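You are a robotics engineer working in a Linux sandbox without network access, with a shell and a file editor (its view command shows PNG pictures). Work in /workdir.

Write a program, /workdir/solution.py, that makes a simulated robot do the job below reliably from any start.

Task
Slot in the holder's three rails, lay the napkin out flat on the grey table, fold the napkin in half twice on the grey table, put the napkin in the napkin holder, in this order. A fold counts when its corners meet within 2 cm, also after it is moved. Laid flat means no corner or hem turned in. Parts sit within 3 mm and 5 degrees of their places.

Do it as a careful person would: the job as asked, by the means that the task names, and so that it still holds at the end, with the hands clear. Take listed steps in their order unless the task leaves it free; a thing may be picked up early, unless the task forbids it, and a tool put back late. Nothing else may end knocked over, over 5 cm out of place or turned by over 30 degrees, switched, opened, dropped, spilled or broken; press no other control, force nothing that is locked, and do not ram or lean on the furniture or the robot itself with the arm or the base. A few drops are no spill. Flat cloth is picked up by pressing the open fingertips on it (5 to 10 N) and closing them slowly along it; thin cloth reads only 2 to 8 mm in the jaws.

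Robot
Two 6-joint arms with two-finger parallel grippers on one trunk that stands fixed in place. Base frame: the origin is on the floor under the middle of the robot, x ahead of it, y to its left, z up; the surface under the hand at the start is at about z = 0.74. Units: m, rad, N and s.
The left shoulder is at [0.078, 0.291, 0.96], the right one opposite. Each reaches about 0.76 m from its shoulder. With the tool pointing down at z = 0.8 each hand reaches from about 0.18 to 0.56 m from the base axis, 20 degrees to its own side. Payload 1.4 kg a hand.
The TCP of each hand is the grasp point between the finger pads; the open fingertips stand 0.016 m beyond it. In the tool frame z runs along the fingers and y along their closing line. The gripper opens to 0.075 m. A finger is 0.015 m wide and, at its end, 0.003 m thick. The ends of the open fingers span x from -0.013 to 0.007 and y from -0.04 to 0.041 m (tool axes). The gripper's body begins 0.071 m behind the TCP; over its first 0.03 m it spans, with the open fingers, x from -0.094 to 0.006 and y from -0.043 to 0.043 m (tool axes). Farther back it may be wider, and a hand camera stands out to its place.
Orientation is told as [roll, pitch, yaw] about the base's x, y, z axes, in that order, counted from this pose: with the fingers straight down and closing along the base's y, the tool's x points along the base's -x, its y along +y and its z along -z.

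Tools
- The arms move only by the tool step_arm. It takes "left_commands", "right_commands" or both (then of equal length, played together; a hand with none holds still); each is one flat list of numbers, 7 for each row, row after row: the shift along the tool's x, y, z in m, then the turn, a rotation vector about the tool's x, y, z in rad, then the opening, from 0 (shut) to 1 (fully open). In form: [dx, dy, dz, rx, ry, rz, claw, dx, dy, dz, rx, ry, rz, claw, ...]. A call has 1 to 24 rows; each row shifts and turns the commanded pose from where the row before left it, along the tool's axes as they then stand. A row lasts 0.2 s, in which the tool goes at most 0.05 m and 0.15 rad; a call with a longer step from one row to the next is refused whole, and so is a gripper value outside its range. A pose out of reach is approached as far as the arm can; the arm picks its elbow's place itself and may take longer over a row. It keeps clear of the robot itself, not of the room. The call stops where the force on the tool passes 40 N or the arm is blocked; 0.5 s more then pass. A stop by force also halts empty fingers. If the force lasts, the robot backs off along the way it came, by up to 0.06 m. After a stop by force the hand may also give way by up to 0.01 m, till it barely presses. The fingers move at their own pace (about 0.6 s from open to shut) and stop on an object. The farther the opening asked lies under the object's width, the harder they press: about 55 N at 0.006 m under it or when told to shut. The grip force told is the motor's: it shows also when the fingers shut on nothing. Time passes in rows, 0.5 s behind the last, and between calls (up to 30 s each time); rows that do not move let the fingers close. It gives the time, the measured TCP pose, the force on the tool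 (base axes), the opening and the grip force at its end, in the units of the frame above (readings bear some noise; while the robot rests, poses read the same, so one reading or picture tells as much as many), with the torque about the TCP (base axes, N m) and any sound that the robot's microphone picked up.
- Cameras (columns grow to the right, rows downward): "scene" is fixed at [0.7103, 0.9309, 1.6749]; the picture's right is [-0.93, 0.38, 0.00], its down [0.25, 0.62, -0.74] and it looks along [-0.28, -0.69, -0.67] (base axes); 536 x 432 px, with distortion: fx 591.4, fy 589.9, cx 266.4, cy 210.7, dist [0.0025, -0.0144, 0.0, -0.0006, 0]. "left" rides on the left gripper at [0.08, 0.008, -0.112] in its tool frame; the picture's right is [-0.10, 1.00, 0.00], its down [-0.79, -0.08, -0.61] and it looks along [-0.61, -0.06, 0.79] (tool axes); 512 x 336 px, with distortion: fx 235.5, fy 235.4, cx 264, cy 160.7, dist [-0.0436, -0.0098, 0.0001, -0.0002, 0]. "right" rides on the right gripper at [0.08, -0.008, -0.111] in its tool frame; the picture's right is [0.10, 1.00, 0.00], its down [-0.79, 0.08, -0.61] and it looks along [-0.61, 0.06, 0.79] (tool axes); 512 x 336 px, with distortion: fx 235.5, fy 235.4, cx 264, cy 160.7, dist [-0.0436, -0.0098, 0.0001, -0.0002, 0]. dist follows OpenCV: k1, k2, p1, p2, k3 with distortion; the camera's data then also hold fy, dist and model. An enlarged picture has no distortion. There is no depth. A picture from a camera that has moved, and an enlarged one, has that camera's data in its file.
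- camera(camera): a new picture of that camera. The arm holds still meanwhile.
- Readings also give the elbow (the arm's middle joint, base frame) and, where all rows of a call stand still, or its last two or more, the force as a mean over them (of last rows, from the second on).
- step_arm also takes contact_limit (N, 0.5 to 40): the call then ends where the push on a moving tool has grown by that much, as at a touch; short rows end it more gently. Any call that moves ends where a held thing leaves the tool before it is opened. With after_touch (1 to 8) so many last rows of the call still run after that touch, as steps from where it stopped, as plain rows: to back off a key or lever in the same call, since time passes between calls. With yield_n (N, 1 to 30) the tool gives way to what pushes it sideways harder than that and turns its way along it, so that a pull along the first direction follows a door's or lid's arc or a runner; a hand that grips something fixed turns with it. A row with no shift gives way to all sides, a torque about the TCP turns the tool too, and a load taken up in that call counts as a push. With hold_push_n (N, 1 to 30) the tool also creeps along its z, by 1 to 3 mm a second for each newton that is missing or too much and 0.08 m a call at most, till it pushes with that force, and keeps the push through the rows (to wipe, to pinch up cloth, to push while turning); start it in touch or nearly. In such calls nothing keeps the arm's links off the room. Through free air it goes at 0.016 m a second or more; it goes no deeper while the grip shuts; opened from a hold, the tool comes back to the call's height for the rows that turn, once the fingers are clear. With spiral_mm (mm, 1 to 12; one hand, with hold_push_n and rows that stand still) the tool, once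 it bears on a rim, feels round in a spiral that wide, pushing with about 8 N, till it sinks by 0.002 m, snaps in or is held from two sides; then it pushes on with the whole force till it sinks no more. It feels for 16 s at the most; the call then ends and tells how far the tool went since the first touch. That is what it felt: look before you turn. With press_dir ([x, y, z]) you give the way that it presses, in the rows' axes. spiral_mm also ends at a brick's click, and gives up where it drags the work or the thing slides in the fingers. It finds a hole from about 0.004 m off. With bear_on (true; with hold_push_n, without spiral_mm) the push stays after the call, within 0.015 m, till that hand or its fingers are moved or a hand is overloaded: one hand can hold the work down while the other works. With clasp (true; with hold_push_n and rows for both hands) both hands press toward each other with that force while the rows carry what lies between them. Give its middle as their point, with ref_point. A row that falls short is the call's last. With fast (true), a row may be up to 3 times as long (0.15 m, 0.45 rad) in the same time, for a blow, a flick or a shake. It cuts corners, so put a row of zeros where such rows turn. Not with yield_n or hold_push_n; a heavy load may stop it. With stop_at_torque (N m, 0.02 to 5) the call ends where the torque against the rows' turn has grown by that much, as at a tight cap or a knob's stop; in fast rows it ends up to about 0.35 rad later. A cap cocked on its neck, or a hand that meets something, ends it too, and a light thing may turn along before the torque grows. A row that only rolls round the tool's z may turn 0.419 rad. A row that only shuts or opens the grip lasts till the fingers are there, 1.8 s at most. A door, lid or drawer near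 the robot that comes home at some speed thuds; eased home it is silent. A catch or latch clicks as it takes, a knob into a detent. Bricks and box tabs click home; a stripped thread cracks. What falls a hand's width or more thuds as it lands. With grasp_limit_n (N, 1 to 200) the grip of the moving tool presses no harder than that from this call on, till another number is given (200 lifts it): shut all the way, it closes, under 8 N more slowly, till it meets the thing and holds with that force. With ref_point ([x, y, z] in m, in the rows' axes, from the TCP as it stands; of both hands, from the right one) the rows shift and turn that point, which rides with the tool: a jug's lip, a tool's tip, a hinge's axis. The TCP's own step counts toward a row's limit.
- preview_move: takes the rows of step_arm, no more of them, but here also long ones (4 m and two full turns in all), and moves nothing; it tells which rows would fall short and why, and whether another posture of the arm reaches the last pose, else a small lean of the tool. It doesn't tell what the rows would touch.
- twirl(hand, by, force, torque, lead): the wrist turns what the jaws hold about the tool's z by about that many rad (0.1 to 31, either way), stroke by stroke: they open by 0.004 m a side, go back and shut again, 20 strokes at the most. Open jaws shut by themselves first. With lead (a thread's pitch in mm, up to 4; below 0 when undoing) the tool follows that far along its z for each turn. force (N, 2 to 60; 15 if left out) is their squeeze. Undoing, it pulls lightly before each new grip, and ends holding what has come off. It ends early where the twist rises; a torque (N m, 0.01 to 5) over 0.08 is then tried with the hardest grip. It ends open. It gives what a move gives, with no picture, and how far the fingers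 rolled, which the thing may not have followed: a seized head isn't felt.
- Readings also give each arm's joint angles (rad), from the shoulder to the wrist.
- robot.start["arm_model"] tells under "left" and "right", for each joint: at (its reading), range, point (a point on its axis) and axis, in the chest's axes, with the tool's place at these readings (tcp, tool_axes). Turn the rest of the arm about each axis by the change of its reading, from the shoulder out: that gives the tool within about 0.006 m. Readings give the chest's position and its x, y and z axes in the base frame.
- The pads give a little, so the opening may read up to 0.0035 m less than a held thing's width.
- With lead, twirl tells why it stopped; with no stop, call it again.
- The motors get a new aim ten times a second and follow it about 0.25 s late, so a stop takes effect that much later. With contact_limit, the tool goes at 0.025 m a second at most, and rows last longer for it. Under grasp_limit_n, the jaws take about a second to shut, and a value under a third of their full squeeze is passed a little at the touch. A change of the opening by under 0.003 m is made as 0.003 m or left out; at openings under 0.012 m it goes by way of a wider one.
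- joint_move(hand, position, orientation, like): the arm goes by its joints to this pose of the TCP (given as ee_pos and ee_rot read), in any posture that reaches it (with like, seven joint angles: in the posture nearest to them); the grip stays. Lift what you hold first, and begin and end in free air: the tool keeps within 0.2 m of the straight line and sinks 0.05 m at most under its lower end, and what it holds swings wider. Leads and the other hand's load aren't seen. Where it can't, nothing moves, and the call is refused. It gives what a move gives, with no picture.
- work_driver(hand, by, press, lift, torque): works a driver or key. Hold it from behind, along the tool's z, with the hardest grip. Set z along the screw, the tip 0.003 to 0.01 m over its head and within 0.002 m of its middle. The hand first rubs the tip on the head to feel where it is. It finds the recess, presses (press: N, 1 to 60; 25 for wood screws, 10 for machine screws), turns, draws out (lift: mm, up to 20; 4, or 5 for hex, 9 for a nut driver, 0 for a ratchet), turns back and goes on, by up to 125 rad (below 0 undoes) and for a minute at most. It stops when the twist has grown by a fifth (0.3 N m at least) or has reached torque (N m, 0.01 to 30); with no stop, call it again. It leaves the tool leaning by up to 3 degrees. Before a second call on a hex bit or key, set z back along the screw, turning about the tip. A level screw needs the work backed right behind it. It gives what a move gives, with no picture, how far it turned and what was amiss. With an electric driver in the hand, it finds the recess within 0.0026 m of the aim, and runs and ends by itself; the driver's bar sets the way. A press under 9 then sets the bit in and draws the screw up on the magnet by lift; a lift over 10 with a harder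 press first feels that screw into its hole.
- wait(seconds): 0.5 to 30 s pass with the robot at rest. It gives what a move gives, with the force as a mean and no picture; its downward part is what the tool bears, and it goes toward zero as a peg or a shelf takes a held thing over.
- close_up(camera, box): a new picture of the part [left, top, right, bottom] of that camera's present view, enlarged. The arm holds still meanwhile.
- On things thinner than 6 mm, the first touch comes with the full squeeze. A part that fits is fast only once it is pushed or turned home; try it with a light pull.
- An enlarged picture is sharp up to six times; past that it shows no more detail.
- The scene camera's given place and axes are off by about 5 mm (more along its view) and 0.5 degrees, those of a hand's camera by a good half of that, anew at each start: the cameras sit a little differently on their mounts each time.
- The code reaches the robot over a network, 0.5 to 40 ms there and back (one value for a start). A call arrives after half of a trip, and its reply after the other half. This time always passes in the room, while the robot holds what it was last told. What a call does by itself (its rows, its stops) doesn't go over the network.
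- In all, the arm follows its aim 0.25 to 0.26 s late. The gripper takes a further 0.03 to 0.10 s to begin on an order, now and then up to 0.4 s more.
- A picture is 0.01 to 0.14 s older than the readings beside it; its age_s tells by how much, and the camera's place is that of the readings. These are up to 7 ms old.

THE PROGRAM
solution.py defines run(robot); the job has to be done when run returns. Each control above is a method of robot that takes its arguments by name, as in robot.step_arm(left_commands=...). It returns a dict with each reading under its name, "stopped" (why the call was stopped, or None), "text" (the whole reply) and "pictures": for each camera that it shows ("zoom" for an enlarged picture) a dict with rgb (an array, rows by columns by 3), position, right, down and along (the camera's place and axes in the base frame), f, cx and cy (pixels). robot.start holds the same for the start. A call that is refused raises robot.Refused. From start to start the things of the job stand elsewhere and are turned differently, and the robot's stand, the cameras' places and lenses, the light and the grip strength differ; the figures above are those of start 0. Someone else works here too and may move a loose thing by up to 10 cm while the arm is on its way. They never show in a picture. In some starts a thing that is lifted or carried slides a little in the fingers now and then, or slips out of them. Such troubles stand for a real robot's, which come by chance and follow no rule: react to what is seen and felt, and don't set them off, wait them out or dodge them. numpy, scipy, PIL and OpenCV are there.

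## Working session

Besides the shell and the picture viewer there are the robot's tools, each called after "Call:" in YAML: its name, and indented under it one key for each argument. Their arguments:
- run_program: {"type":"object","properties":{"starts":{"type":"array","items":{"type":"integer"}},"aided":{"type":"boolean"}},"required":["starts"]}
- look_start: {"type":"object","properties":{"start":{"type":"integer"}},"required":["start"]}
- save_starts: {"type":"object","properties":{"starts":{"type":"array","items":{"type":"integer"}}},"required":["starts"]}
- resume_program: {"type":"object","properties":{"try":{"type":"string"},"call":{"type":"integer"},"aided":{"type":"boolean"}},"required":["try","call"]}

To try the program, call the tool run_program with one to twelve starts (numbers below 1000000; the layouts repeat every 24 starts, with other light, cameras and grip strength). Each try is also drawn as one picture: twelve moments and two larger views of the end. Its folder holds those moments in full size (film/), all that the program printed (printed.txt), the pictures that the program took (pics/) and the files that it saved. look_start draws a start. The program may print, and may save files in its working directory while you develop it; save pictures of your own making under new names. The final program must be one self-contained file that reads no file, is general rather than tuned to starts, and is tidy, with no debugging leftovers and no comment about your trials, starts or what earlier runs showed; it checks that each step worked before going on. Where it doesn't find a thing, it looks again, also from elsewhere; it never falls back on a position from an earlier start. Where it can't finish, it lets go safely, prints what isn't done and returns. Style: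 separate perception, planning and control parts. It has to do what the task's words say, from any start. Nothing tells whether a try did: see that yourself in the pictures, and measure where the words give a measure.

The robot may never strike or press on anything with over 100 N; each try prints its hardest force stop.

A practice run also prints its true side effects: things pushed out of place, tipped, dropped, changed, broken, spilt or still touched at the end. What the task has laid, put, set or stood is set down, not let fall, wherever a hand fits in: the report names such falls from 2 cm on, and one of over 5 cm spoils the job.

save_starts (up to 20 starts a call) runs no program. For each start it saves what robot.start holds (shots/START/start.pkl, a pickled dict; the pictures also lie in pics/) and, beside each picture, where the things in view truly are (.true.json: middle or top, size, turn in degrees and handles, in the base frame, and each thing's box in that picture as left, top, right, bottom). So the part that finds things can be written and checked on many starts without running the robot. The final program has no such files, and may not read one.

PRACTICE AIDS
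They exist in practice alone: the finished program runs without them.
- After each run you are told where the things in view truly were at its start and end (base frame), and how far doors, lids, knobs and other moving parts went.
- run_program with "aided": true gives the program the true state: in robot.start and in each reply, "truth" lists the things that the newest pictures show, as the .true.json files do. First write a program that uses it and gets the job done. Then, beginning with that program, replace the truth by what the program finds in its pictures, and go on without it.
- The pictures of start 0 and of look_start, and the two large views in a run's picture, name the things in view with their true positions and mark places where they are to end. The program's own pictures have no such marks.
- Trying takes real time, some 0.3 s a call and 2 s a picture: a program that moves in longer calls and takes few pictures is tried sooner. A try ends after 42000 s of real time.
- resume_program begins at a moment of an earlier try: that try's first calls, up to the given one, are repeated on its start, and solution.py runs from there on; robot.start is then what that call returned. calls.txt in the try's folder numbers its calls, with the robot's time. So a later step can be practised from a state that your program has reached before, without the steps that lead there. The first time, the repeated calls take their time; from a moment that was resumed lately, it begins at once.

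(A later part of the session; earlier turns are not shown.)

View /workdir/view/a.png

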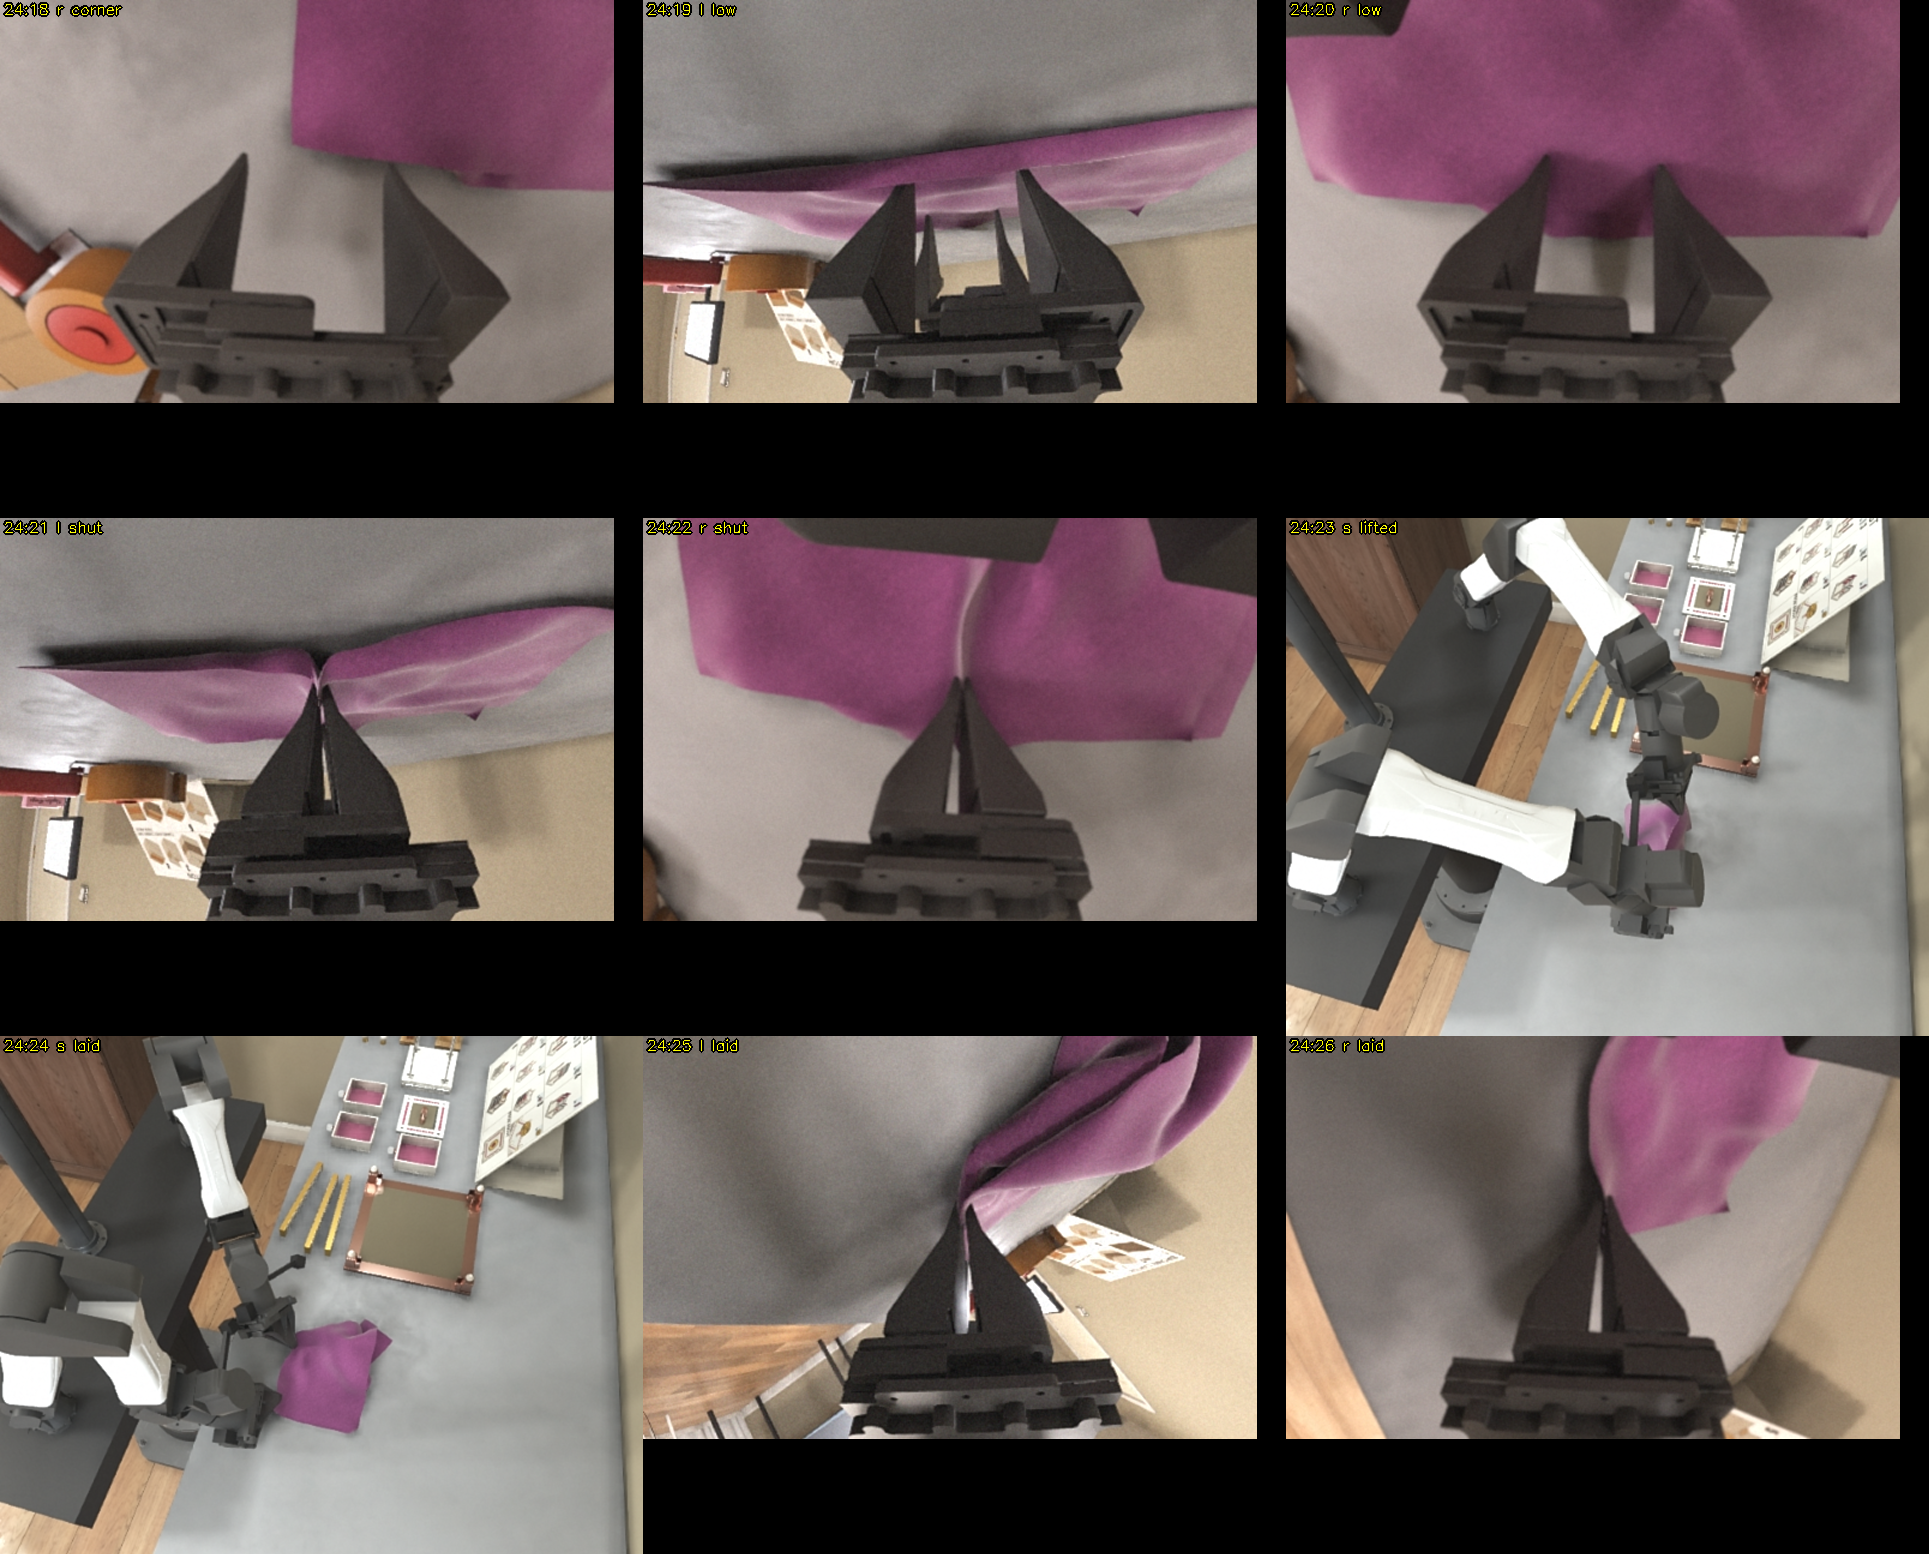

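```bash
cd /workdir; cat parts/p00_head.py parts/p05_dev.py parts/p10_geometry.py parts/p60_control.py
```

```text
"""Builds the napkin holder, spreads the napkin, folds it twice and puts it in the holder."""

import copy

import cv2
import numpy as np
from scipy import ndimage
from scipy.spatial.transform import Rotation

HANDS = ("left", "right")
TABLE_Z = 0.74
NEAREST_X = 0.21
STAND_FRONT, STAND_Z, STAND_HALF = 0.16, 0.82, 0.03

# The holder, measured from the middle of its underside.
BASE_HALF, BASE_TOP = 0.127, 0.008
MIRROR_HALF = 0.104
POST_AT, POST_HALF, POST_TOP = 0.115, 0.010, 0.038
CHEEK_TOP = 0.0275
PEARL_Z, PEARL_RADIUS = 0.0445, 0.007
PEARLS = np.array([[x, y, PEARL_Z] for x in (-POST_AT, POST_AT) for y in (-POST_AT, POST_AT)])

RAIL_LENGTH, RAIL_WIDTH, RAIL_HEIGHT = 0.208, 0.012, 0.024
RAIL_HALF = np.array([RAIL_LENGTH, RAIL_WIDTH, RAIL_HEIGHT]) / 2
LYING_HALF = RAIL_HALF[[0, 2, 1]]
DEBUG = {}  #DEV

JAW_TRAVEL = 0.075
FINGERTIP = np.array([-0.003, 0.0, 0.016])
FINGER_SHAPE = ((0.005, 0, 0.016), (0.005, 0.003, 0.016), (-0.010, 0, 0.016), (0.015, 0.016, -0.05),
                (0.017, 0.019, -0.069), (-0.05, 0, -0.069), (0.0, 0.019, -0.075))

NAPKIN_SIDE = 0.33
import sys, os, time, pickle  #DEV
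np.set_printoptions(precision=4, suppress=True, linewidth=190)  #DEV
DEV = dict(pics=[], t0=time.time(), file=None, truth=None, tag='')  #DEV
def log(*a):  #DEV
    if DEV['file'] is None: DEV['file'] = open('log.txt', 'a', buffering=1) if '/runs/' in os.getcwd() else sys.stdout  #DEV
    print(*a, file=DEV['file'])  #DEV
def record(rig, camera, picture, reply, view):  #DEV
    watch()  #DEV
    DEV['truth'] = reply.get('truth', DEV['truth']); n = len(DEV['pics']); DEV['pics'].append(n)  #DEV
    os.makedirs('rec', exist_ok=True)  #DEV
    pic = dict(picture); pic['rgb'] = cv2.imencode('.png', picture['rgb'][..., ::-1])[1]  #DEV
    pickle.dump(dict(pic=pic, cam=camera, tag=DEV['tag'], grey=rig.grey[camera], truth=reply.get('truth'), fingers=np.packbits(view.fingers), cal=(view.pose.p, view.pose.R), tools={h: (a.pose.p, a.pose.R) for h, a in rig.arms.items()}, qs={h: a.q for h, a in rig.arms.items()}, lead={h: a.lead for h, a in rig.arms.items()}, lag={h: a.aim_q - a.q for h, a in rig.arms.items()}, r={k: v for k, v in rig.reply.items() if k not in ('pictures', 'text', 'truth')}), open(f'rec/{n:03d}.pkl', 'wb'))  #DEV
    log(f'  pic {n} {camera} {DEV["tag"]}')  #DEV
def trace(rig, chunks):  #DEV
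    watch()  #DEV
    for l in rig.reply['text'].splitlines():  #DEV
        if not l.startswith(('left_', 'right_', 'time_s', 'chest', 'left joints allow', 'right joints allow', 'truth', 'stops so far')): log('    TEXT', l[:300])  #DEV
    for a, c in chunks.items(): log(f"    t={rig.reply['time_s']:.1f} real={time.time()-DEV['t0']:.0f} {a.name[0]} n={len(c)} tip={(a.tip*1000).round(1)} miss={(a.miss*1000).round(1)} rot={np.degrees(rotvec(a.goal.R@a.pose.R.T)).round(1)} lag={((a.aim_q-a.q)*1000).round(0)} F={rig.reply[a.name+'_wrist_force']} w={a.width} gf={a.squeeze} {rig.reply['stopped'] or ''}")  #DEV
def truth(name): return [t for t in DEV['truth'] if t['name'] == name]  #DEV
def start_number(): return int(os.getcwd().split('start')[-1].split('_')[0])  #DEV
DEV['limit'] = 1500  #DEV
def watch():  #DEV
    if '/runs/' in os.getcwd() and time.time() - DEV['t0'] > DEV['limit']: raise KeyboardInterrupt('watchdog')  #DEV
class Counted:  #DEV
    def __init__(s, robot, n=0): s.r = robot; s.start = robot.start; s.Refused = robot.Refused; DEV['calls'] = n  #DEV
    def __getattr__(s, k):  #DEV
        def f(**kw): DEV['calls'] += 1; return getattr(s.r, k)(**kw)  #DEV
        return f  #DEV
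def checkpoint(b, name, **extra):  #DEV
    c = b.calibration; d = dict(start=b.rig.robot.start, calls=DEV['calls'], state=c.state, spread=c.spread, reply={k: v for k, v in b.rig.reply.items() if k != 'pictures'}, slotted=[(p.p, p.R) for p in b.slotted], extra=extra, arms={h: {k: getattr(a, k) for k in ('aim_q', 'goal_q', 'lead', 'push', 'opening', 'motors')} for h, a in b.rig.arms.items()})  #DEV
    pickle.dump(d, open(f'ck_{name}.pkl', 'wb')); log('CHECKPOINT', name, 'call', DEV['calls'])  #DEV
def restore(cls, robot, file):  #DEV
    DEV['t0'] = time.time(); d = pickle.load(open(file, 'rb')); r = Counted(robot, d['calls']); r.start = d['start']; b = cls(r)  #DEV
    b.calibration = c = Calibration(b.arms, Pose()); c.state, c.spread = d['state'], d['spread']; b.rig.read(d['reply']); b.slotted = [Pose(*p) for p in d['slotted']]  #DEV
    for h, a in b.rig.arms.items():  #DEV
        a.__dict__.update(d['arms'][h]); a.calibrate(c.state[c.part[a]][:6], c.state[c.part[a]][6:])  #DEV
    return b, d['extra']  #DEV
def napkin_truth(tag=''):  #DEV
    for t in (truth('napkin') if DEV['truth'] else [])[:1]:  #DEV
        oc = np.array(t['own_corners']); log('NAPKIN', tag, 'open', t['lies_open'], 'top', t['top_z'], (oc * 1000).round().astype(int).tolist(), 'sides', (np.linalg.norm(oc - np.roll(oc, 1, 0), axis=1) * 1000).round())  #DEV
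def rail_truth(rail, holder):  #DEV
    if not DEV['truth']: return  #DEV
    H = [t for t in truth('napkin holder') if 'centre' in t]; R = truth('rhinestone rail')  #DEV
    if not H or not R: return log('    truth: none')  #DEV
    H = flat_pose(at_height(H[0]['centre'], TABLE_Z), np.radians(H[0]['yaw'] + 90)); mine = holder.inverse() @ rail  #DEV
    t = min(R, key=lambda t: norm(H.inverse() @ t['centre'] - mine.p))  #DEV
    log('    truth: rail', ((H.inverse() @ t['centre']) * 1000).round(), 'yaw', t['yaw'], 'tilt', t['tilt'], t['foot_top_z'], 'believed', (mine.p * 1000).round(1), round(np.degrees(mine.yaw), 1), 'holder', H.p[:2], round(np.degrees(H.yaw)))  #DEV
def rails_truth():  #DEV
    H = [t for t in truth('napkin holder') if 'centre' in t] if DEV['truth'] else []  #DEV
    if not H: return None  #DEV
    H = flat_pose(at_height(H[0]['centre'], TABLE_Z), np.radians(H[0]['yaw'] + 90))  #DEV
    return [((H.inverse() @ t['centre']) * 1000).round().astype(int).tolist() + [t['tilt']] for t in truth('rhinestone rail')]  #DEV
def peep(rig, tag, arms):  #DEV
    if DEV.get('peep') or not arms: DEV['tag'] = tag; [rig.look(c) for c in [a.name for a in arms] or ['scene']]  #DEV


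# =============================================================================
# Geometry
# =============================================================================

UP = np.array([0.0, 0.0, 1.0])
FINGERS_DOWN = np.diag([-1.0, 1.0, -1.0])


def unit(v):
    v = np.asarray(v, float)
    return v / max(np.linalg.norm(v), 1e-12)


def norm(v):
    return float(np.linalg.norm(v))


def rot(vector):
    return cv2.Rodrigues(np.asarray(vector, float).reshape(3, 1))[0]


def rotvec(matrix):
    sine = np.array([matrix[2, 1] - matrix[1, 2], matrix[0, 2] - matrix[2, 0], matrix[1, 0] - matrix[0, 1]]) / 2
    angle = np.arctan2(norm(sine), (np.trace(matrix) - 1) / 2)
    return unit(sine) * angle if angle < 3 else Rotation.from_matrix(matrix).as_rotvec()


def heading(v):
    return float(np.arctan2(v[1], v[0]))


def direction(angle):
    return np.array([np.cos(angle), np.sin(angle), 0.0])


def wrap(angle, period=2 * np.pi):
    return (angle + period / 2) % period - period / 2


def at_height(point, z):
    return np.array([point[0], point[1], z], float)


class Pose:
    """A rigid frame: origin p and axes R (columns)."""

    def __init__(self, p=(0.0, 0.0, 0.0), R=None):
        self.p = np.array(p, float)
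        self.R = np.eye(3) if R is None else np.array(R, float)

    def __matmul__(self, other):
        if isinstance(other, Pose):
            return Pose(self.R @ other.p + self.p, self.R @ other.R)
        return np.asarray(other, float) @ self.R.T + self.p

    def inverse(self):
        return Pose(-self.R.T @ self.p, self.R.T)

    def shifted(self, shift):
        return Pose(self.p + shift, self.R)

    def turned(self, vector, pivot=None):
        pivot = self.p if pivot is None else pivot
        turn = rot(vector)
        return Pose(pivot + turn @ (self.p - pivot), turn @ self.R)

    def toward(self, other, part):
        return Pose(self.p + part * (other.p - self.p), self.R @ rot(part * rotvec(self.R.T @ other.R)))

    def error_to(self, other):
        """The shift and the turn, in base axes, that lead to another frame."""
        return np.r_[other.p - self.p, rotvec(other.R @ self.R.T)]

    def gap(self, other):
        """Distance and angle to another frame."""
        return norm(other.p - self.p), norm(rotvec(self.R.T @ other.R))

    @property
    def yaw(self):
        return heading(self.R[:, 0])


def flat_pose(point, yaw):
    return Pose(point, rot(yaw * UP))


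def tool_axes(yaw, lean=(0.0, 0.0)):
    """Fingers down and turned by yaw, then leaning toward the level vector lean by its length."""
    return rot([lean[1], -lean[0], 0.0]) @ rot(yaw * UP) @ FINGERS_DOWN


# =============================================================================
# Control: the arms
# =============================================================================

class Halt(Exception):
    """A step that cannot be finished."""


class Arm:
    """One arm's readings and commands.

    goal is where the tool is meant to be. The pose that the robot is told, aim, leads it by
    what the joints' friction takes, and by what a wanted push on the work takes."""

    BEHIND = np.array([-10, -27, -13, -16, -15, -18]) * 1e-3
    AHEAD = np.array([10, 20, 15, 13, 15, 18]) * 1e-3
    PLAY = np.array([3.2, 1.1, 0.0, 1.6, 2.5, 3.7]) * 1e-3
    STIFFNESS = np.array([80.0, 80.0, 80.0, 10.0, 10.0, 10.0])

    def __init__(self, name, start):
        self.name, self.side = name, 1 if name == "left" else -1
        chest = Pose(start["chest position"], np.array(start["chest axes"]).T)
        self.told = self.chain = Chain(start["arm_model"][name], chest)
        tool = Pose(start[name + "_ee_pos"], Rotation.from_euler("xyz", start[name + "_ee_rot"]).as_matrix() @ FINGERS_DOWN)
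        self.told_mount = self.mount = tool.inverse() @ View(start["pictures"][name]).pose
        self.opening, self.lead = JAW_TRAVEL, np.zeros(6)
        self.read(start)
        self.restart()

    def read(self, reply):
        self.motors = np.array(reply[self.name + "_joint angles"])[Chain.MOVING]
        self.width = reply[self.name + "_gripper_width"]
        self.squeeze = reply[self.name + "_gripper_force"]

    def read_camera(self, camera):
        """Takes the joint angles from the pose that is told with a picture."""
        tool, slopes = self.told.jacobian(self.motors)
        error = tool.error_to(camera @ self.told_mount.inverse())
        self.motors = self.motors + np.linalg.lstsq(slopes, error, rcond=1e-3)[0]

    def calibrate(self, offsets, mount):
        self.chain = self.told.offset_by(offsets)
        self.mount = self.told_mount.turned(mount[3:]).shifted(mount[:3])
        self.goal = self.chain.forward(self.goal_q)

    @property
    def q(self):
        return self.motors - self.PLAY * np.clip(self.lead / self.AHEAD, -1, 1)

    @property
    def pose(self):
        return self.chain.forward(self.q)

    def restart(self):
        """Takes the command to lie where the arm is."""
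        self.aim_q, self.lead, self.push = self.motors, np.zeros(6), np.zeros(3)
        self.stay()

    def stay(self):
        """Makes the place that the arm has got to its goal."""
        self.goal_q, self.goal = self.q, self.pose

    def advance(self, q, push):
        """Moves the goal on to these joint angles, and gives the aim that brings the arm there."""
        self.lead = np.clip(self.lead + 5 * (q - self.goal_q), self.BEHIND, self.AHEAD)
        (self.goal, slopes), self.goal_q, self.push = self.chain.jacobian(q), q, push
        return q + self.lead + slopes[:3].T @ push / self.STIFFNESS

    def stand_free(self):
        """Takes in that the arm stands in free air: the robot's command lies no farther off than friction allows."""
        self.aim_q = self.q + np.clip(self.aim_q - self.q, 1.6 * self.BEHIND, 1.6 * self.AHEAD)

    def trim(self):
        """The aim that takes out what is left of the error in free air."""
        error = self.goal_q - self.q
        lag = np.clip(self.aim_q - self.q, 1.6 * self.BEHIND, 1.6 * self.AHEAD)
        lead = np.where(error > 0, np.maximum(lag, 0.8 * self.AHEAD), np.minimum(lag, 0.8 * self.BEHIND))
        self.lead = np.where(np.abs(error) > 0.0015, lead, lag - error)
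        return self.goal_q + self.lead

    @property
    def tip(self):
        return self.pose @ FINGERTIP

    @property
    def miss(self):
        return self.goal @ FINGERTIP - self.tip


class Way:
    """A waypoint: the tool's pose, the jaws' opening and the force to push with. None keeps the pose or opening."""

    def __init__(self, pose=None, opening=None, push=(0.0, 0.0, 0.0), swing=False):
        self.pose, self.opening, self.push, self.swing = pose, opening, np.array(push, float), swing


class Rig:
    """The robot's arms and cameras."""

    def __init__(self, robot):
        self.robot = robot
        self.arms = {name: Arm(name, robot.start) for name in HANDS}
        self.left, self.right = self.arms["left"], self.arms["right"]
        self.grey = {name: View(picture).grey for name, picture in robot.start["pictures"].items()}
        self.reply = robot.start

    def other(self, arm):
        return self.left if arm is self.right else self.right

    def read(self, reply):
        self.reply = reply
        for arm in self.arms.values():
            arm.read(reply)

    def look(self, camera, box=None):
        if box is None:
            reply = self.robot.camera(camera=camera)
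        else:
            reply = self.robot.close_up(camera=camera, box=[int(v) for v in box])
        picture = reply["pictures"][camera if box is None else "zoom"]
        view = View(picture, self.grey[camera])
        if camera in self.arms:
            arm = self.arms[camera]
            arm.read_camera(view.pose)
            view.pose = arm.pose @ arm.mount
            view.mark_fingers(arm.pose, arm.width)
        for arm in self.arms.values():
            if arm.name != camera:
                view.mark_balls(arm.chain.body(arm.q))
        record(self, camera, picture, reply, view)  #DEV
        return view

    def move(self, *legs, speed=0.035, settle=0.0, free=True, **options):
        """Runs legs, each a dict from arm to Way, the arms in step. speed is in metres a row.

        With settle, it corrects the end till it is that near. A move in free air that falls short
        is tried once more. Tells whether it ran to its end."""
        tracks = {arm: [] for arm in self.arms.values() if any(arm in leg for leg in legs)}
        for number, leg in enumerate(legs):
            count = max(self.rows_for(arm, way, speed) for arm, way in leg.items())
            parts = np.arange(1, count + 1) / count
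            if number == len(legs) - 1 and count > 1:
                parts = np.r_[parts[:-1], 1 - 0.3 / count, 1.0]
            for arm, track in tracks.items():
                track += self.track(arm, leg.get(arm, Way(push=arm.push)), parts)
        ends = {arm: Way(arm.goal, arm.opening) for arm in tracks}
        done = self.play(tracks, **options)
        if free and not done and not self.reply["stopped"]:
            done = self.move(ends, speed=speed, free=False)
        if done and settle:
            self.settle(list(tracks), settle)
        return done

    def go(self, arm, pose=None, opening=None, push=(0.0, 0.0, 0.0), swing=False, **options):
        return self.move({arm: Way(pose, opening, push, swing)}, **options)

    def shake(self, arms, shifts):
        """Jerks the arms through these shifts from where they are, one a row."""
        tracks = {}
        for arm in arms:
            home = arm.goal
            tracks[arm] = [row for shift in shifts for row in self.track(arm, Way(home.shifted(shift)), [1.0])]
        return self.play(tracks, fast=True)

    def settle(self, arms, within, tries=3):
        for _ in range(tries):
            off = [arm for arm in arms if norm(arm.miss) > within or arm.goal.gap(arm.pose)[1] > 8 * within]
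            if not off:
                return
            self.play({arm: [(arm.trim(), arm.opening)] for arm in off})

    @staticmethod
    def rows_for(arm, way, speed):
        q = arm.goal_q if way.pose is None else arm.chain.solve(way.pose, None if way.swing else arm.goal_q)[0]
        shift, turn = arm.goal.gap(arm.chain.forward(q))
        turn = max(turn, np.abs(q - arm.goal_q).max() * (1.0 if way.swing else 0.5))
        jaws = 0.0 if way.opening is None else abs(way.opening - arm.opening)
        return int(np.ceil(max(shift / speed, turn / min(0.13, 6 * speed), norm(way.push - arm.push) / 4,
                               jaws / speed if speed < 0.01 else 0.0, 0.5)))

    @staticmethod
    def track(arm, way, parts):
        """The aims and openings of one leg: straight, or by the joints if it is a swing."""
        begin, begin_q, push, opening = arm.goal, arm.goal_q, arm.push, arm.opening
        end = begin if way.pose is None else way.pose
        end_q = arm.chain.solve(end)[0] if way.swing else None
        arm.opening = opening if way.opening is None else float(np.clip(way.opening, 0, JAW_TRAVEL))
        rows = []
        for part in parts:
            if way.swing:
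                q = begin_q + part * (end_q - begin_q)
            else:
                q = arm.chain.solve(begin.toward(end, part), arm.goal_q)[0]
                if part == 1 and norm(arm.chain.forward(q) @ FINGERTIP - end @ FINGERTIP) > .004: log('UNREACHED', arm.name, end.p, arm.chain.forward(q).gap(end))  #DEV
            rows.append((arm.advance(q, push + part * (way.push - push)), opening + part * (arm.opening - opening)))
        return rows

    def play(self, tracks, **options):
        """Sends tracks of (aim, opening) as rows that keep to the robot's limits."""
        rows = {arm: [] for arm in tracks}
        last = {arm: arm.aim_q for arm in tracks}
        for aims in zip(*tracks.values()):
            gaps = [arm.told.forward(last[arm]).gap(arm.told.forward(q)) for arm, (q, _) in zip(tracks, aims)]
            count = int(np.ceil(max(max(shift / 0.047, turn / 0.143, 0.5) for shift, turn in gaps) / (3 if options.get("fast") else 1)))
            for arm, (q, opening) in zip(tracks, aims):
                for before, after in zip(np.linspace(last[arm], q, count + 1), np.linspace(last[arm], q, count + 1)[1:]):
                    step = arm.told.forward(before).inverse() @ arm.told.forward(after)
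                    rows[arm].append((after, [*step.p, *rotvec(step.R), opening / JAW_TRAVEL]))
                last[arm] = q
        for first in range(0, len(next(iter(rows.values()))), 24):
            chunks = {arm: rows[arm][first:first + 24] for arm in rows}
            self.read(self.robot.step_arm(**{arm.name + "_commands": [float(v) for _, row in chunk for v in row]
                                             for arm, chunk in chunks.items()}, **options))
            for arm, chunk in chunks.items():
                arm.aim_q = chunk[-1][0]
            trace(self, chunks)  #DEV
            if self.reply["stopped"]:
                for arm in chunks:
                    arm.restart()
                return False
            short = [arm for arm in chunks if arm.name + " hand out of reach" in self.reply["text"]]
            if short:
                for arm in chunks:
                    self.resync(arm)
                return False
        return True

    def resync(self, arm):
        """Sets the robot's command to where the arm is, after rows that fell short."""
        arm.restart()
        try:
            self.read(self.robot.joint_move(hand=arm.name, position=self.reply[arm.name + "_ee_pos"],
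                                            orientation=self.reply[arm.name + "_ee_rot"],
                                            like=self.reply[arm.name + "_joint angles"]))
            log('  RESYNC', arm.name, ((arm.aim_q - arm.motors) * 1000).round(), self.reply['time_s'], self.reply['text'][:200] if self.reply['stopped'] else '')  #DEV
        except self.robot.Refused:
            log('  RESYNC refused')  #DEV
            arm.stay()
```

```bash
cd /workdir && cat parts/p30_napkin.py parts/p32_sheet.py parts/p42_poses.py parts/p44_grips.py
```

```text
# =============================================================================
# Perception: the napkin
# =============================================================================

TABLE_CHART = Chart((0.1, -0.75), (0.9, 0.5), 0.002)


class Corner:
    """A tip of the napkin's outline. flaw is small where it looks like one of its own corners, lying flat."""

    def __init__(self, point, inward, hems, flaw):
        self.point, self.inward, self.hems, self.flaw = point, inward, hems, flaw


class Sight:
    """What one picture shows of purple cloth, drawn on the table's plan."""

    def __init__(self, view, z=TABLE_Z + 0.001):
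        self.view, self.z = view, z
        points = TABLE_CHART.points(z)
        pixels = view.project(points)
        ahead = (points - view.pose.p) @ view.pose.R[:, 2] > 0.6 * np.linalg.norm(points - view.pose.p, axis=-1)
        self.known = ahead & view.shows(pixels, 2) & (view.sample(view.fingers, pixels) == 0)
        self.distance = np.where(self.known, np.linalg.norm(points - view.pose.p, axis=-1), np.inf)
        self.purple = view.sample(view.purple, pixels) * self.known
        self.light = view.sample(view.light, pixels)
        strong = self.purple[self.purple > 0.18]
        self.level = 0.5 * np.median(strong) if strong.size else 0.18
        cloth = cv2.morphologyEx((self.purple > self.level).astype(np.uint8), cv2.MORPH_OPEN, np.ones((2, 2), np.uint8))
        self.cloth = ndimage.binary_fill_holes(cloth)

    def outline(self, region):
        """Points 1.5 mm apart round the cloth that lies in the region, and which of them are truly seen."""
        labels = ndimage.label(self.cloth)[0]
        counts = np.bincount(labels[region & self.cloth], minlength=1)
        if counts.max() < 100:
            return np.zeros((0, 3)), np.zeros(0, bool)
        piece = labels == counts.argmax()
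        near = ndimage.binary_dilation(piece, iterations=2)
        shade = np.where(ndimage.binary_erosion(piece), 2 * self.level, self.purple * near).astype(np.float32)
        fine = cv2.resize(shade, None, fx=3, fy=3, interpolation=cv2.INTER_LINEAR) > self.level
        ring = max(cv2.findContours(fine.astype(np.uint8), cv2.RETR_EXTERNAL, cv2.CHAIN_APPROX_NONE)[0], key=len)
        ring = ndimage.gaussian_filter1d((ring[:, 0, ::-1] - 1) / 3, 2, axis=0, mode="wrap")
        if cv2.contourArea(ring.astype(np.float32), True) < 0:
            ring = ring[::-1]
        run = np.r_[0, np.cumsum(np.linalg.norm(np.diff(ring, axis=0), axis=1))] * TABLE_CHART.cell
        ring = np.stack([np.interp(np.arange(0, run[-1], 0.0015), run, ring[:, i]) for i in (0, 1)], axis=1)
        seen = ndimage.binary_erosion(self.known, iterations=2)[tuple(np.round(ring).astype(int).T)]
        return TABLE_CHART.point(ring, self.z), seen

    def corners(self, region):
        points, seen = self.outline(region)
        if len(points) < 60:
            return []
        back, on = np.roll(points, 13, axis=0) - points, np.roll(points, -13, axis=0) - points
        angles = np.arctan2(np.cross(on, back)[:, 2], (on * back).sum(axis=1)) % (2 * np.pi)
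        tips = (angles == ndimage.minimum_filter1d(angles, 17, mode="wrap")) & (angles < np.radians(152))
        return [self.corner_at(points, i) for i in np.flatnonzero(tips)
                if seen.take(np.arange(i - 12, i + 13), mode="wrap").all()]

    def corner_at(self, points, index):
        """Fits the two hems that meet at this point of the outline."""
        hems, wobble = [], 0.0
        for sign in (1, -1):
            hem = points.take(index + sign * np.arange(3, 19), axis=0, mode="wrap")
            _, spread, axes = np.linalg.svd(hem - hem.mean(axis=0))
            hems.append((hem.mean(axis=0), axes[0] * np.sign(axes[0] @ (hem[-1] - hem[0]))))
            wobble += spread[1] / 4
        (first, one), (second, two) = hems
        angle, inward = np.arccos(np.clip(one @ two, -1, 1)), unit(one + two)
        meet = first + one * np.linalg.lstsq(np.c_[one, -two], second - first, rcond=None)[0][0]
        blunt = norm(meet - points[index])
        point = meet if blunt < 0.005 else points[index]
        wedge = np.array([point + a * one + b * two for a in np.linspace(0.005, 0.03, 7) for b in np.linspace(0.005, 0.03, 7)])
        shading = ndimage.map_coordinates(self.light, TABLE_CHART.index(wedge).T, order=1).std()
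        flaws = np.array([(angle - np.pi / 2) / 0.2, wobble / 0.001, blunt / 0.003, shading / 0.06])
        corner = Corner(point, inward, (one, two), norm(flaws))
        corner.flaws = flaws  #DEV
        return corner


class Napkin:
    """The napkin as several pictures show it together. found is False if none does."""

    def __init__(self, sights, keep_out=None):
        self.sights = sights
        nearest = np.argmin([sight.distance for sight in sights], axis=0)
        known = np.any([sight.known for sight in sights], axis=0)
        cloth = np.take_along_axis(np.array([sight.cloth for sight in sights]), nearest[None], axis=0)[0]
        labels = ndimage.label(cloth if keep_out is None else cloth & ~keep_out)[0]
        counts = np.bincount(labels[labels > 0], minlength=1)
        self.found = counts.max() * TABLE_CHART.cell ** 2 > 0.004
        if not self.found:
            return
        self.mask = ndimage.binary_fill_holes(labels == counts.argmax())
        self.points = TABLE_CHART.point(np.argwhere(self.mask), TABLE_Z)
        self.centre, self.area = self.points.mean(axis=0), len(self.points) * TABLE_CHART.cell ** 2
        self.unseen = TABLE_CHART.point(np.argwhere(ndimage.binary_dilation(self.mask, iterations=6) & ~known & ~self.mask),
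                                        TABLE_Z)
        self.corners = []
        for corner in sorted((c for sight in sights for c in sight.corners(self.mask)), key=lambda c: c.flaw):
            if all(norm(corner.point - other.point) > 0.025 for other in self.corners):
                self.corners.append(corner)


class Sheet:
    """The napkin lying as a rectangle: frame is its middle, half its half sizes."""

    RIM = np.array([point for s in np.linspace(-1, 1, 12, endpoint=False) for point in ((s, -1), (1, s), (-s, 1), (-1, -s))])

    def __init__(self, frame, half):
        self.frame, self.half = frame, np.array(half, float)

    @classmethod
    def around(cls, napkin, half):
        """The rectangle of these half sizes, the longer one first, that covers the napkin best."""
        box = cv2.boxPoints(cv2.minAreaRect(napkin.points[:, :2].astype(np.float32)))
        longer = max(box[1] - box[0], box[2] - box[1], key=norm)
        period = np.pi / 2 if half[0] == half[1] else np.pi
        return cls(flat_pose(at_height(box.mean(axis=0), TABLE_Z), wrap(heading(longer), period)), half)

    def at(self, u, v):
        """The point at these parts of the half sizes."""
        return self.frame @ [u * self.half[0], v * self.half[1], 0.0]

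    def outline_in(self, sight):
        local = self.frame.inverse() @ TABLE_CHART.points(TABLE_Z)
        points, seen = sight.outline((np.abs(local[..., :2]) < self.half + 0.02).all(axis=-1))
        return points[seen]

    def fitted(self, points, give=0.004):
        """The rectangle that fits outline points best. Its half sizes may give by about so much."""
        sheet = self
        for scale in (0.02, 0.01, 0.005, 0.003, 0.003):
            local = (sheet.frame.inverse() @ points)[:, :2]
            axis = (np.abs(local) - sheet.half).argmax(axis=1)
            normal = np.eye(2)[axis] * np.sign(local)
            errors = (local * normal).sum(axis=1) - sheet.half[axis]
            slopes = np.c_[normal, local[:, 0] * normal[:, 1] - local[:, 1] * normal[:, 0], np.abs(normal)]
            weights = 1 / (1 + (errors / scale) ** 2) / 0.01 ** 2
            firm = 1 / np.square([0.03, 0.03, 0.3, give, give])
            step = np.linalg.solve(slopes.T @ (weights[:, None] * slopes) + np.diag(firm),
                                   slopes.T @ (weights * errors) + firm * np.r_[0, 0, 0, self.half - sheet.half])
            sheet = Sheet(sheet.frame @ flat_pose([step[0], step[1], 0.0], step[2]), sheet.half + step[3:])
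        return sheet

    def faults(self, sight, points):
        """How far the cloth's outline strays from each point of the rim; nan where the picture doesn't show."""
        rim = np.array([self.at(u, v) for u, v in self.RIM])
        shown = ndimage.map_coordinates(ndimage.binary_erosion(sight.known, iterations=6), TABLE_CHART.index(rim).T, order=0)
        if len(points) == 0:
            return np.full(len(rim), np.nan)
        gaps = np.linalg.norm(rim[:, None, :2] - points[None, :, :2], axis=-1).min(axis=1)
        return np.where(shown, gaps, np.nan)


def measure_sheet(napkin, half):
    """The napkin as a rectangle of about these half sizes, and its rim's faults (nan where unseen)."""
    guess, sheets, faults = Sheet.around(napkin, half), [], []
    for sight in napkin.sights:
        points = guess.outline_in(sight)
        if len(points) > 150:
            sheets.append(guess.fitted(points))
            faults.append(sheets[-1].faults(sight, points))
    if not sheets:
        return guess, np.full(len(Sheet.RIM), np.nan)
    turn = np.mean([wrap(sheet.frame.yaw - guess.frame.yaw) for sheet in sheets])
    frame = flat_pose(np.mean([sheet.frame.p for sheet in sheets], axis=0), guess.frame.yaw + turn)
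    return Sheet(frame, np.mean([sheet.half for sheet in sheets], axis=0)), np.fmin.reduce(faults)


def tip_pose(tip, axes):
    """The tool's pose that has its fingertips at this point."""
    return Pose(np.asarray(tip, float) - axes @ FINGERTIP, axes)


def outward(arm, point):
    return direction(heading(np.asarray(point) - arm.chain.base))


def carry_pose(tip, yaw, lean=0.0):
    """The fingers leaning by so much about their closing line, away from the camera's side."""
    return tip_pose(tip, tool_axes(yaw, lean * direction(yaw)))


def arms_apart(joints):
    """The gap between two arms at these joint angles."""
    one, two = (arm.chain.body(q) for arm, q in joints.items())
    return float((np.linalg.norm(one[:, None, :3] - two[None, :, :3], axis=-1) - one[:, None, 3] - two[None, :, 3]).min())


def clearance(poses):
    return arms_apart({arm: arm.chain.solve(pose)[0] for arm, pose in poses.items()})


def route_clearance(joints, stages):
    """The least gap between the arms, or one and the stand, on swings through stages of joint angles."""
    gaps = []
    for stage in stages:
        for part in np.linspace(0.1, 1, 10):
            now = {arm: q + part * (stage.get(arm, q) - q) for arm, q in joints.items()}
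            gaps += [arms_apart(now)] + [arm.chain.off_stand(now[arm]) + 0.013 for arm in stage]
        joints = {**joints, **stage}
    return min(gaps)


def off_holder(arm, q, holder):
    return arm.chain.off_box(q, holder, (BASE_HALF, BASE_HALF, PEARL_Z + PEARL_RADIUS))


def can_pinch(arm, pose, holder):
    """Whether the arm reaches this low pose with something to spare, clear of the stand and the holder."""
    wrist = pose @ [-0.044, 0.0, -0.185] - arm.chain.base
    if norm(wrist[:2]) > 0.545 or abs(wrap(tool_yaw(pose) - heading(wrist))) > 2.0:
        return False
    q, reached = arm.chain.solve(pose.shifted(0.008 * outward(arm, pose.p)))
    return reached and arm.chain.off_stand(q) > 0.022 and off_holder(arm, q, holder) > -0.008


def pinch_pose(arm, point, yaw, swerve, holder, lean=0.0):
    """A reachable pose with both fingertips level at this point, turned from yaw by swerve at most, and its cost.

    It leans by lean or more, if it can."""
    turns = np.arange(-int(swerve / 0.13), int(swerve / 0.13) + 1) * 0.13
    for cost, turn, lean in sorted((abs(turn) + 0.8 * abs(part - lean), turn, part) for turn in turns
                                   for part in np.arange(-6, 7) * 0.1):
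        pose = carry_pose(point, yaw + turn, lean)
        if can_pinch(arm, pose, holder):
            return pose, cost
    return None, np.inf


def view_pose(arm, target, yaw, height, slant=0.31):
    """A reachable pose from which the arm's camera, about so high, sees the target clear of the fingers."""
    sight = unit([-0.3, 0.0, 0.95])
    for back in np.arange(0.0, 0.4, 0.03):
        for lift in (height, height - 0.03, height - 0.06):
            eye = target + lift * (UP - slant * direction(yaw)) - back * outward(arm, target)
            eye[0] = max(eye[0], NEAREST_X)
            axes = tool_axes(yaw)
            turn = np.cross(axes @ sight, unit(target - eye))
            axes = rot(unit(turn) * np.arcsin(norm(turn))) @ axes
            pose = Pose(eye - axes @ arm.mount.p, axes)
            q, reached = arm.chain.solve(pose)
            if reached and pose.p[0] > NEAREST_X and pose.p[2] > TABLE_Z + 0.1 and arm.chain.off_stand(q) > 0.02:
                return pose
    return None


def rest_pose(arm):
    return carry_pose([0.29, 0.42 * arm.side, 0.94], 0.0)


def tool_yaw(pose):
    """The yaw that tool_axes takes for this pose, lean aside."""
    lean = np.cross(-UP, pose.R[:, 2])
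    upright = rot(-unit(lean) * np.arccos(np.clip(-pose.R[2, 2], -1, 1))) @ pose.R
    return heading(-upright[:, 0])


# =============================================================================
# Planning: where to take the napkin
# =============================================================================

class Grip:
    """A pinch of cloth next to a tip of its outline. It raises a pleat along the hem that runs toward `toward`.

    tab is how much more cloth is to stand out beyond the fingers."""

    def __init__(self, arm, corner, toward):
        self.arm, self.corner, self.toward = arm, corner, toward
        self.opening, self.tab = 0.05, 0.0
        self.pose, self.cost = None, np.inf

    @property
    def point(self):
        return self.pose @ FINGERTIP

    @property
    def at_corner(self):
        return self.corner.flaw < 2.6

    @property
    def hem(self):
        return max(self.corner.hems, key=lambda hem: hem @ self.toward) if self.at_corner else self.toward

    def plan(self, cloth, holder, lean=0.0):
        """Finds how the hand can stand at the tip, and where. Tells whether it can."""
        self.pose, self.cost = pinch_pose(self.arm, self.corner.point + 0.03 * self.corner.inward, heading(self.hem), 1.6, holder, lean)
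        return self.pose is not None and self.place(cloth, holder)

    def place(self, cloth, holder, margin=0.006):
        """Shifts the pinch to the place nearest to the tip that has both fingers on the cloth. Tells whether there is one."""
        tip, closing = self.corner.point, self.pose.R[:, 1]
        pads = np.array([side * (self.opening / 2 + self.tab) * closing + s * unit(np.cross(closing, UP))
                         for side in (-1, 1) for s in (-0.006, 0.006)])
        shifts = Chart((-0.07, -0.07), (0.07, 0.07), 0.002).points(0.0).reshape(-1, 3)
        depth = ndimage.distance_transform_edt(cloth) * TABLE_CHART.cell
        index = TABLE_CHART.index((tip + shifts)[:, None] + pads)
        fits = ndimage.map_coordinates(depth, np.moveaxis(index, -1, 0), order=1).min(axis=1) > margin
        fits &= np.abs(holder.inverse() @ ((tip + shifts)[:, None] + pads))[..., :2].max(axis=-1).min(axis=1) > BASE_HALF + 0.012
        if not fits.any():
            return False
        point = at_height(tip + shifts[fits][np.linalg.norm(shifts[fits], axis=1).argmin()], TABLE_Z)
        pose = tip_pose(point, self.pose.R)
        if not self.arm.chain.reaches(pose):
            pose = pinch_pose(self.arm, point, tool_yaw(pose), 0.27, holder)[0]
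        self.pose = self.pose if pose is None else pose
        return pose is not None


def backed_off(pose, back=0.09):
    return pose.shifted(-back * pose.R[:, 2])


def grip_choices(napkin):
    """The corner-like tips, and the outermost points all round."""
    choices = [corner for corner in napkin.corners if corner.flaw < 3.5]
    for angle in np.arange(0, 2 * np.pi, np.pi / 8):
        tip = napkin.points[(napkin.points @ direction(angle)).argmax()]
        if all(norm(tip - other.point) > 0.03 for other in choices):
            inward = unit(napkin.points[np.linalg.norm(napkin.points - tip, axis=1) < 0.04].mean(axis=0) - tip)
            choices.append(Corner(tip, inward, (rot(0.7 * UP) @ inward, rot(-0.7 * UP) @ inward), 4.5))
    return choices


def pair_cost(one, two, shun):
    """Small for two tips that may well be the corners of one hem, with one on the left."""
    line, span = unit(two.point - one.point), norm(two.point - one.point)
    cost = 6 * max(0.0, NAPKIN_SIDE - span) + 60 * max(0.0, span - NAPKIN_SIDE - 0.03) + 0.6 * (1 + line[1])
    for corner, toward in ((one, line), (two, -line)):
        cost += np.clip(corner.flaw, 1.4, 4.5) + sum(weight for tip, weight in shun if norm(corner.point - tip) < 0.04)
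        cost += 4 * (1 - max(hem @ toward for hem in corner.hems))
    return cost - 1.5 * min(np.cross(line, one.inward)[2] * np.cross(line, two.inward)[2], 0.4)


def choose_grips(napkin, left, right, holder, shun=()):
    """A grip for each hand, as likely as can be on two corners of one hem. None if there is no pair.

    shun lists tips, each with what it costs to take it."""
    choices = grip_choices(napkin)
    pairs = [(pair_cost(one, two, shun), one, two) for one in choices for two in choices
             if norm(two.point - one.point) > 0.15 and unit(two.point - one.point)[1] < -0.1]
    best, beyond = (np.inf, None), set()
    for cost, one, two in sorted(pairs, key=lambda pair: pair[0])[:40]:
        if cost > best[0]:
            break
        grips = [Grip(left, one, unit(two.point - one.point)), Grip(right, two, unit(one.point - two.point))]
        for lean in (0.0, 0.3, 0.6):
            for grip in grips:
                if (grip.arm, grip.corner) in beyond or not grip.plan(napkin.mask, holder, lean):
                    beyond.add((grip.arm, grip.corner))
            if any((grip.arm, grip.corner) in beyond for grip in grips):
                break
            if min(clearance({grip.arm: backed_off(grip.pose, back) for grip in grips}) for back in (0.0, 0.09)) > 0.03:
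                best = min(best, (cost + sum(max(0.0, grip.cost - 0.4) for grip in grips), grips), key=lambda pair: pair[0])
                break
    return best[1]


def hold_near_hem(grips):
    """Whether the grips take both corners of one hem squarely, with the napkin behind that hem."""
    return len(grips) == 2 and all(
        grip.corner.flaw < 2.2 and abs(wrap(tool_yaw(grip.pose) - heading(grip.hem))) < 0.4
        and np.cross(grip.arm.side * grip.hem, grip.corner.inward)[2] > 0 for grip in grips)


def choose_tow(napkin, arms, holder, shun=()):
    """A grip for one hand, on the likeliest corner that it reaches, in a list that is empty if there is none."""
    def cost(corner):
        return corner.flaw + sum(weight for tip, weight in shun if norm(corner.point - tip) < 0.04)

    for corner in sorted(grip_choices(napkin), key=cost):
        for arm in sorted(arms, key=lambda arm: norm((corner.point - arm.chain.base)[:2])):
            grip = Grip(arm, corner, outward(arm, corner.point))
            if grip.plan(napkin.mask, holder):
                return [grip]
    return []


def plan_line(points, holder):
    """Poses for both hands, the left one first, that pinch up one ridge between their points. None if there are none.

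    On a long ridge both cameras stand outside. On a short one the hands stand one behind the other and lean apart."""
    (left, one), (right, two) = points.items()
    yaws = {left: heading(two - one), right: heading(one - two) if norm(two - one) > 0.2 else heading(two - one)}
    choices = []
    for arm, point in points.items():
        poses = [(abs(lean), carry_pose(point, yaws[arm], lean)) for lean in np.arange(-5, 8) * 0.1]
        choices.append([(cost, pose, arm.chain.solve(pose)[0]) for cost, pose in poses if can_pinch(arm, pose, holder)])
    pairs = sorted(((a, b) for a in choices[0] for b in choices[1]), key=lambda pair: pair[0][0] ** 2 + 2 * pair[1][0] ** 2)
    return next(({left: a[1], right: b[1]} for a, b in pairs if arms_apart({left: a[2], right: b[2]}) > 0.03), None)
```

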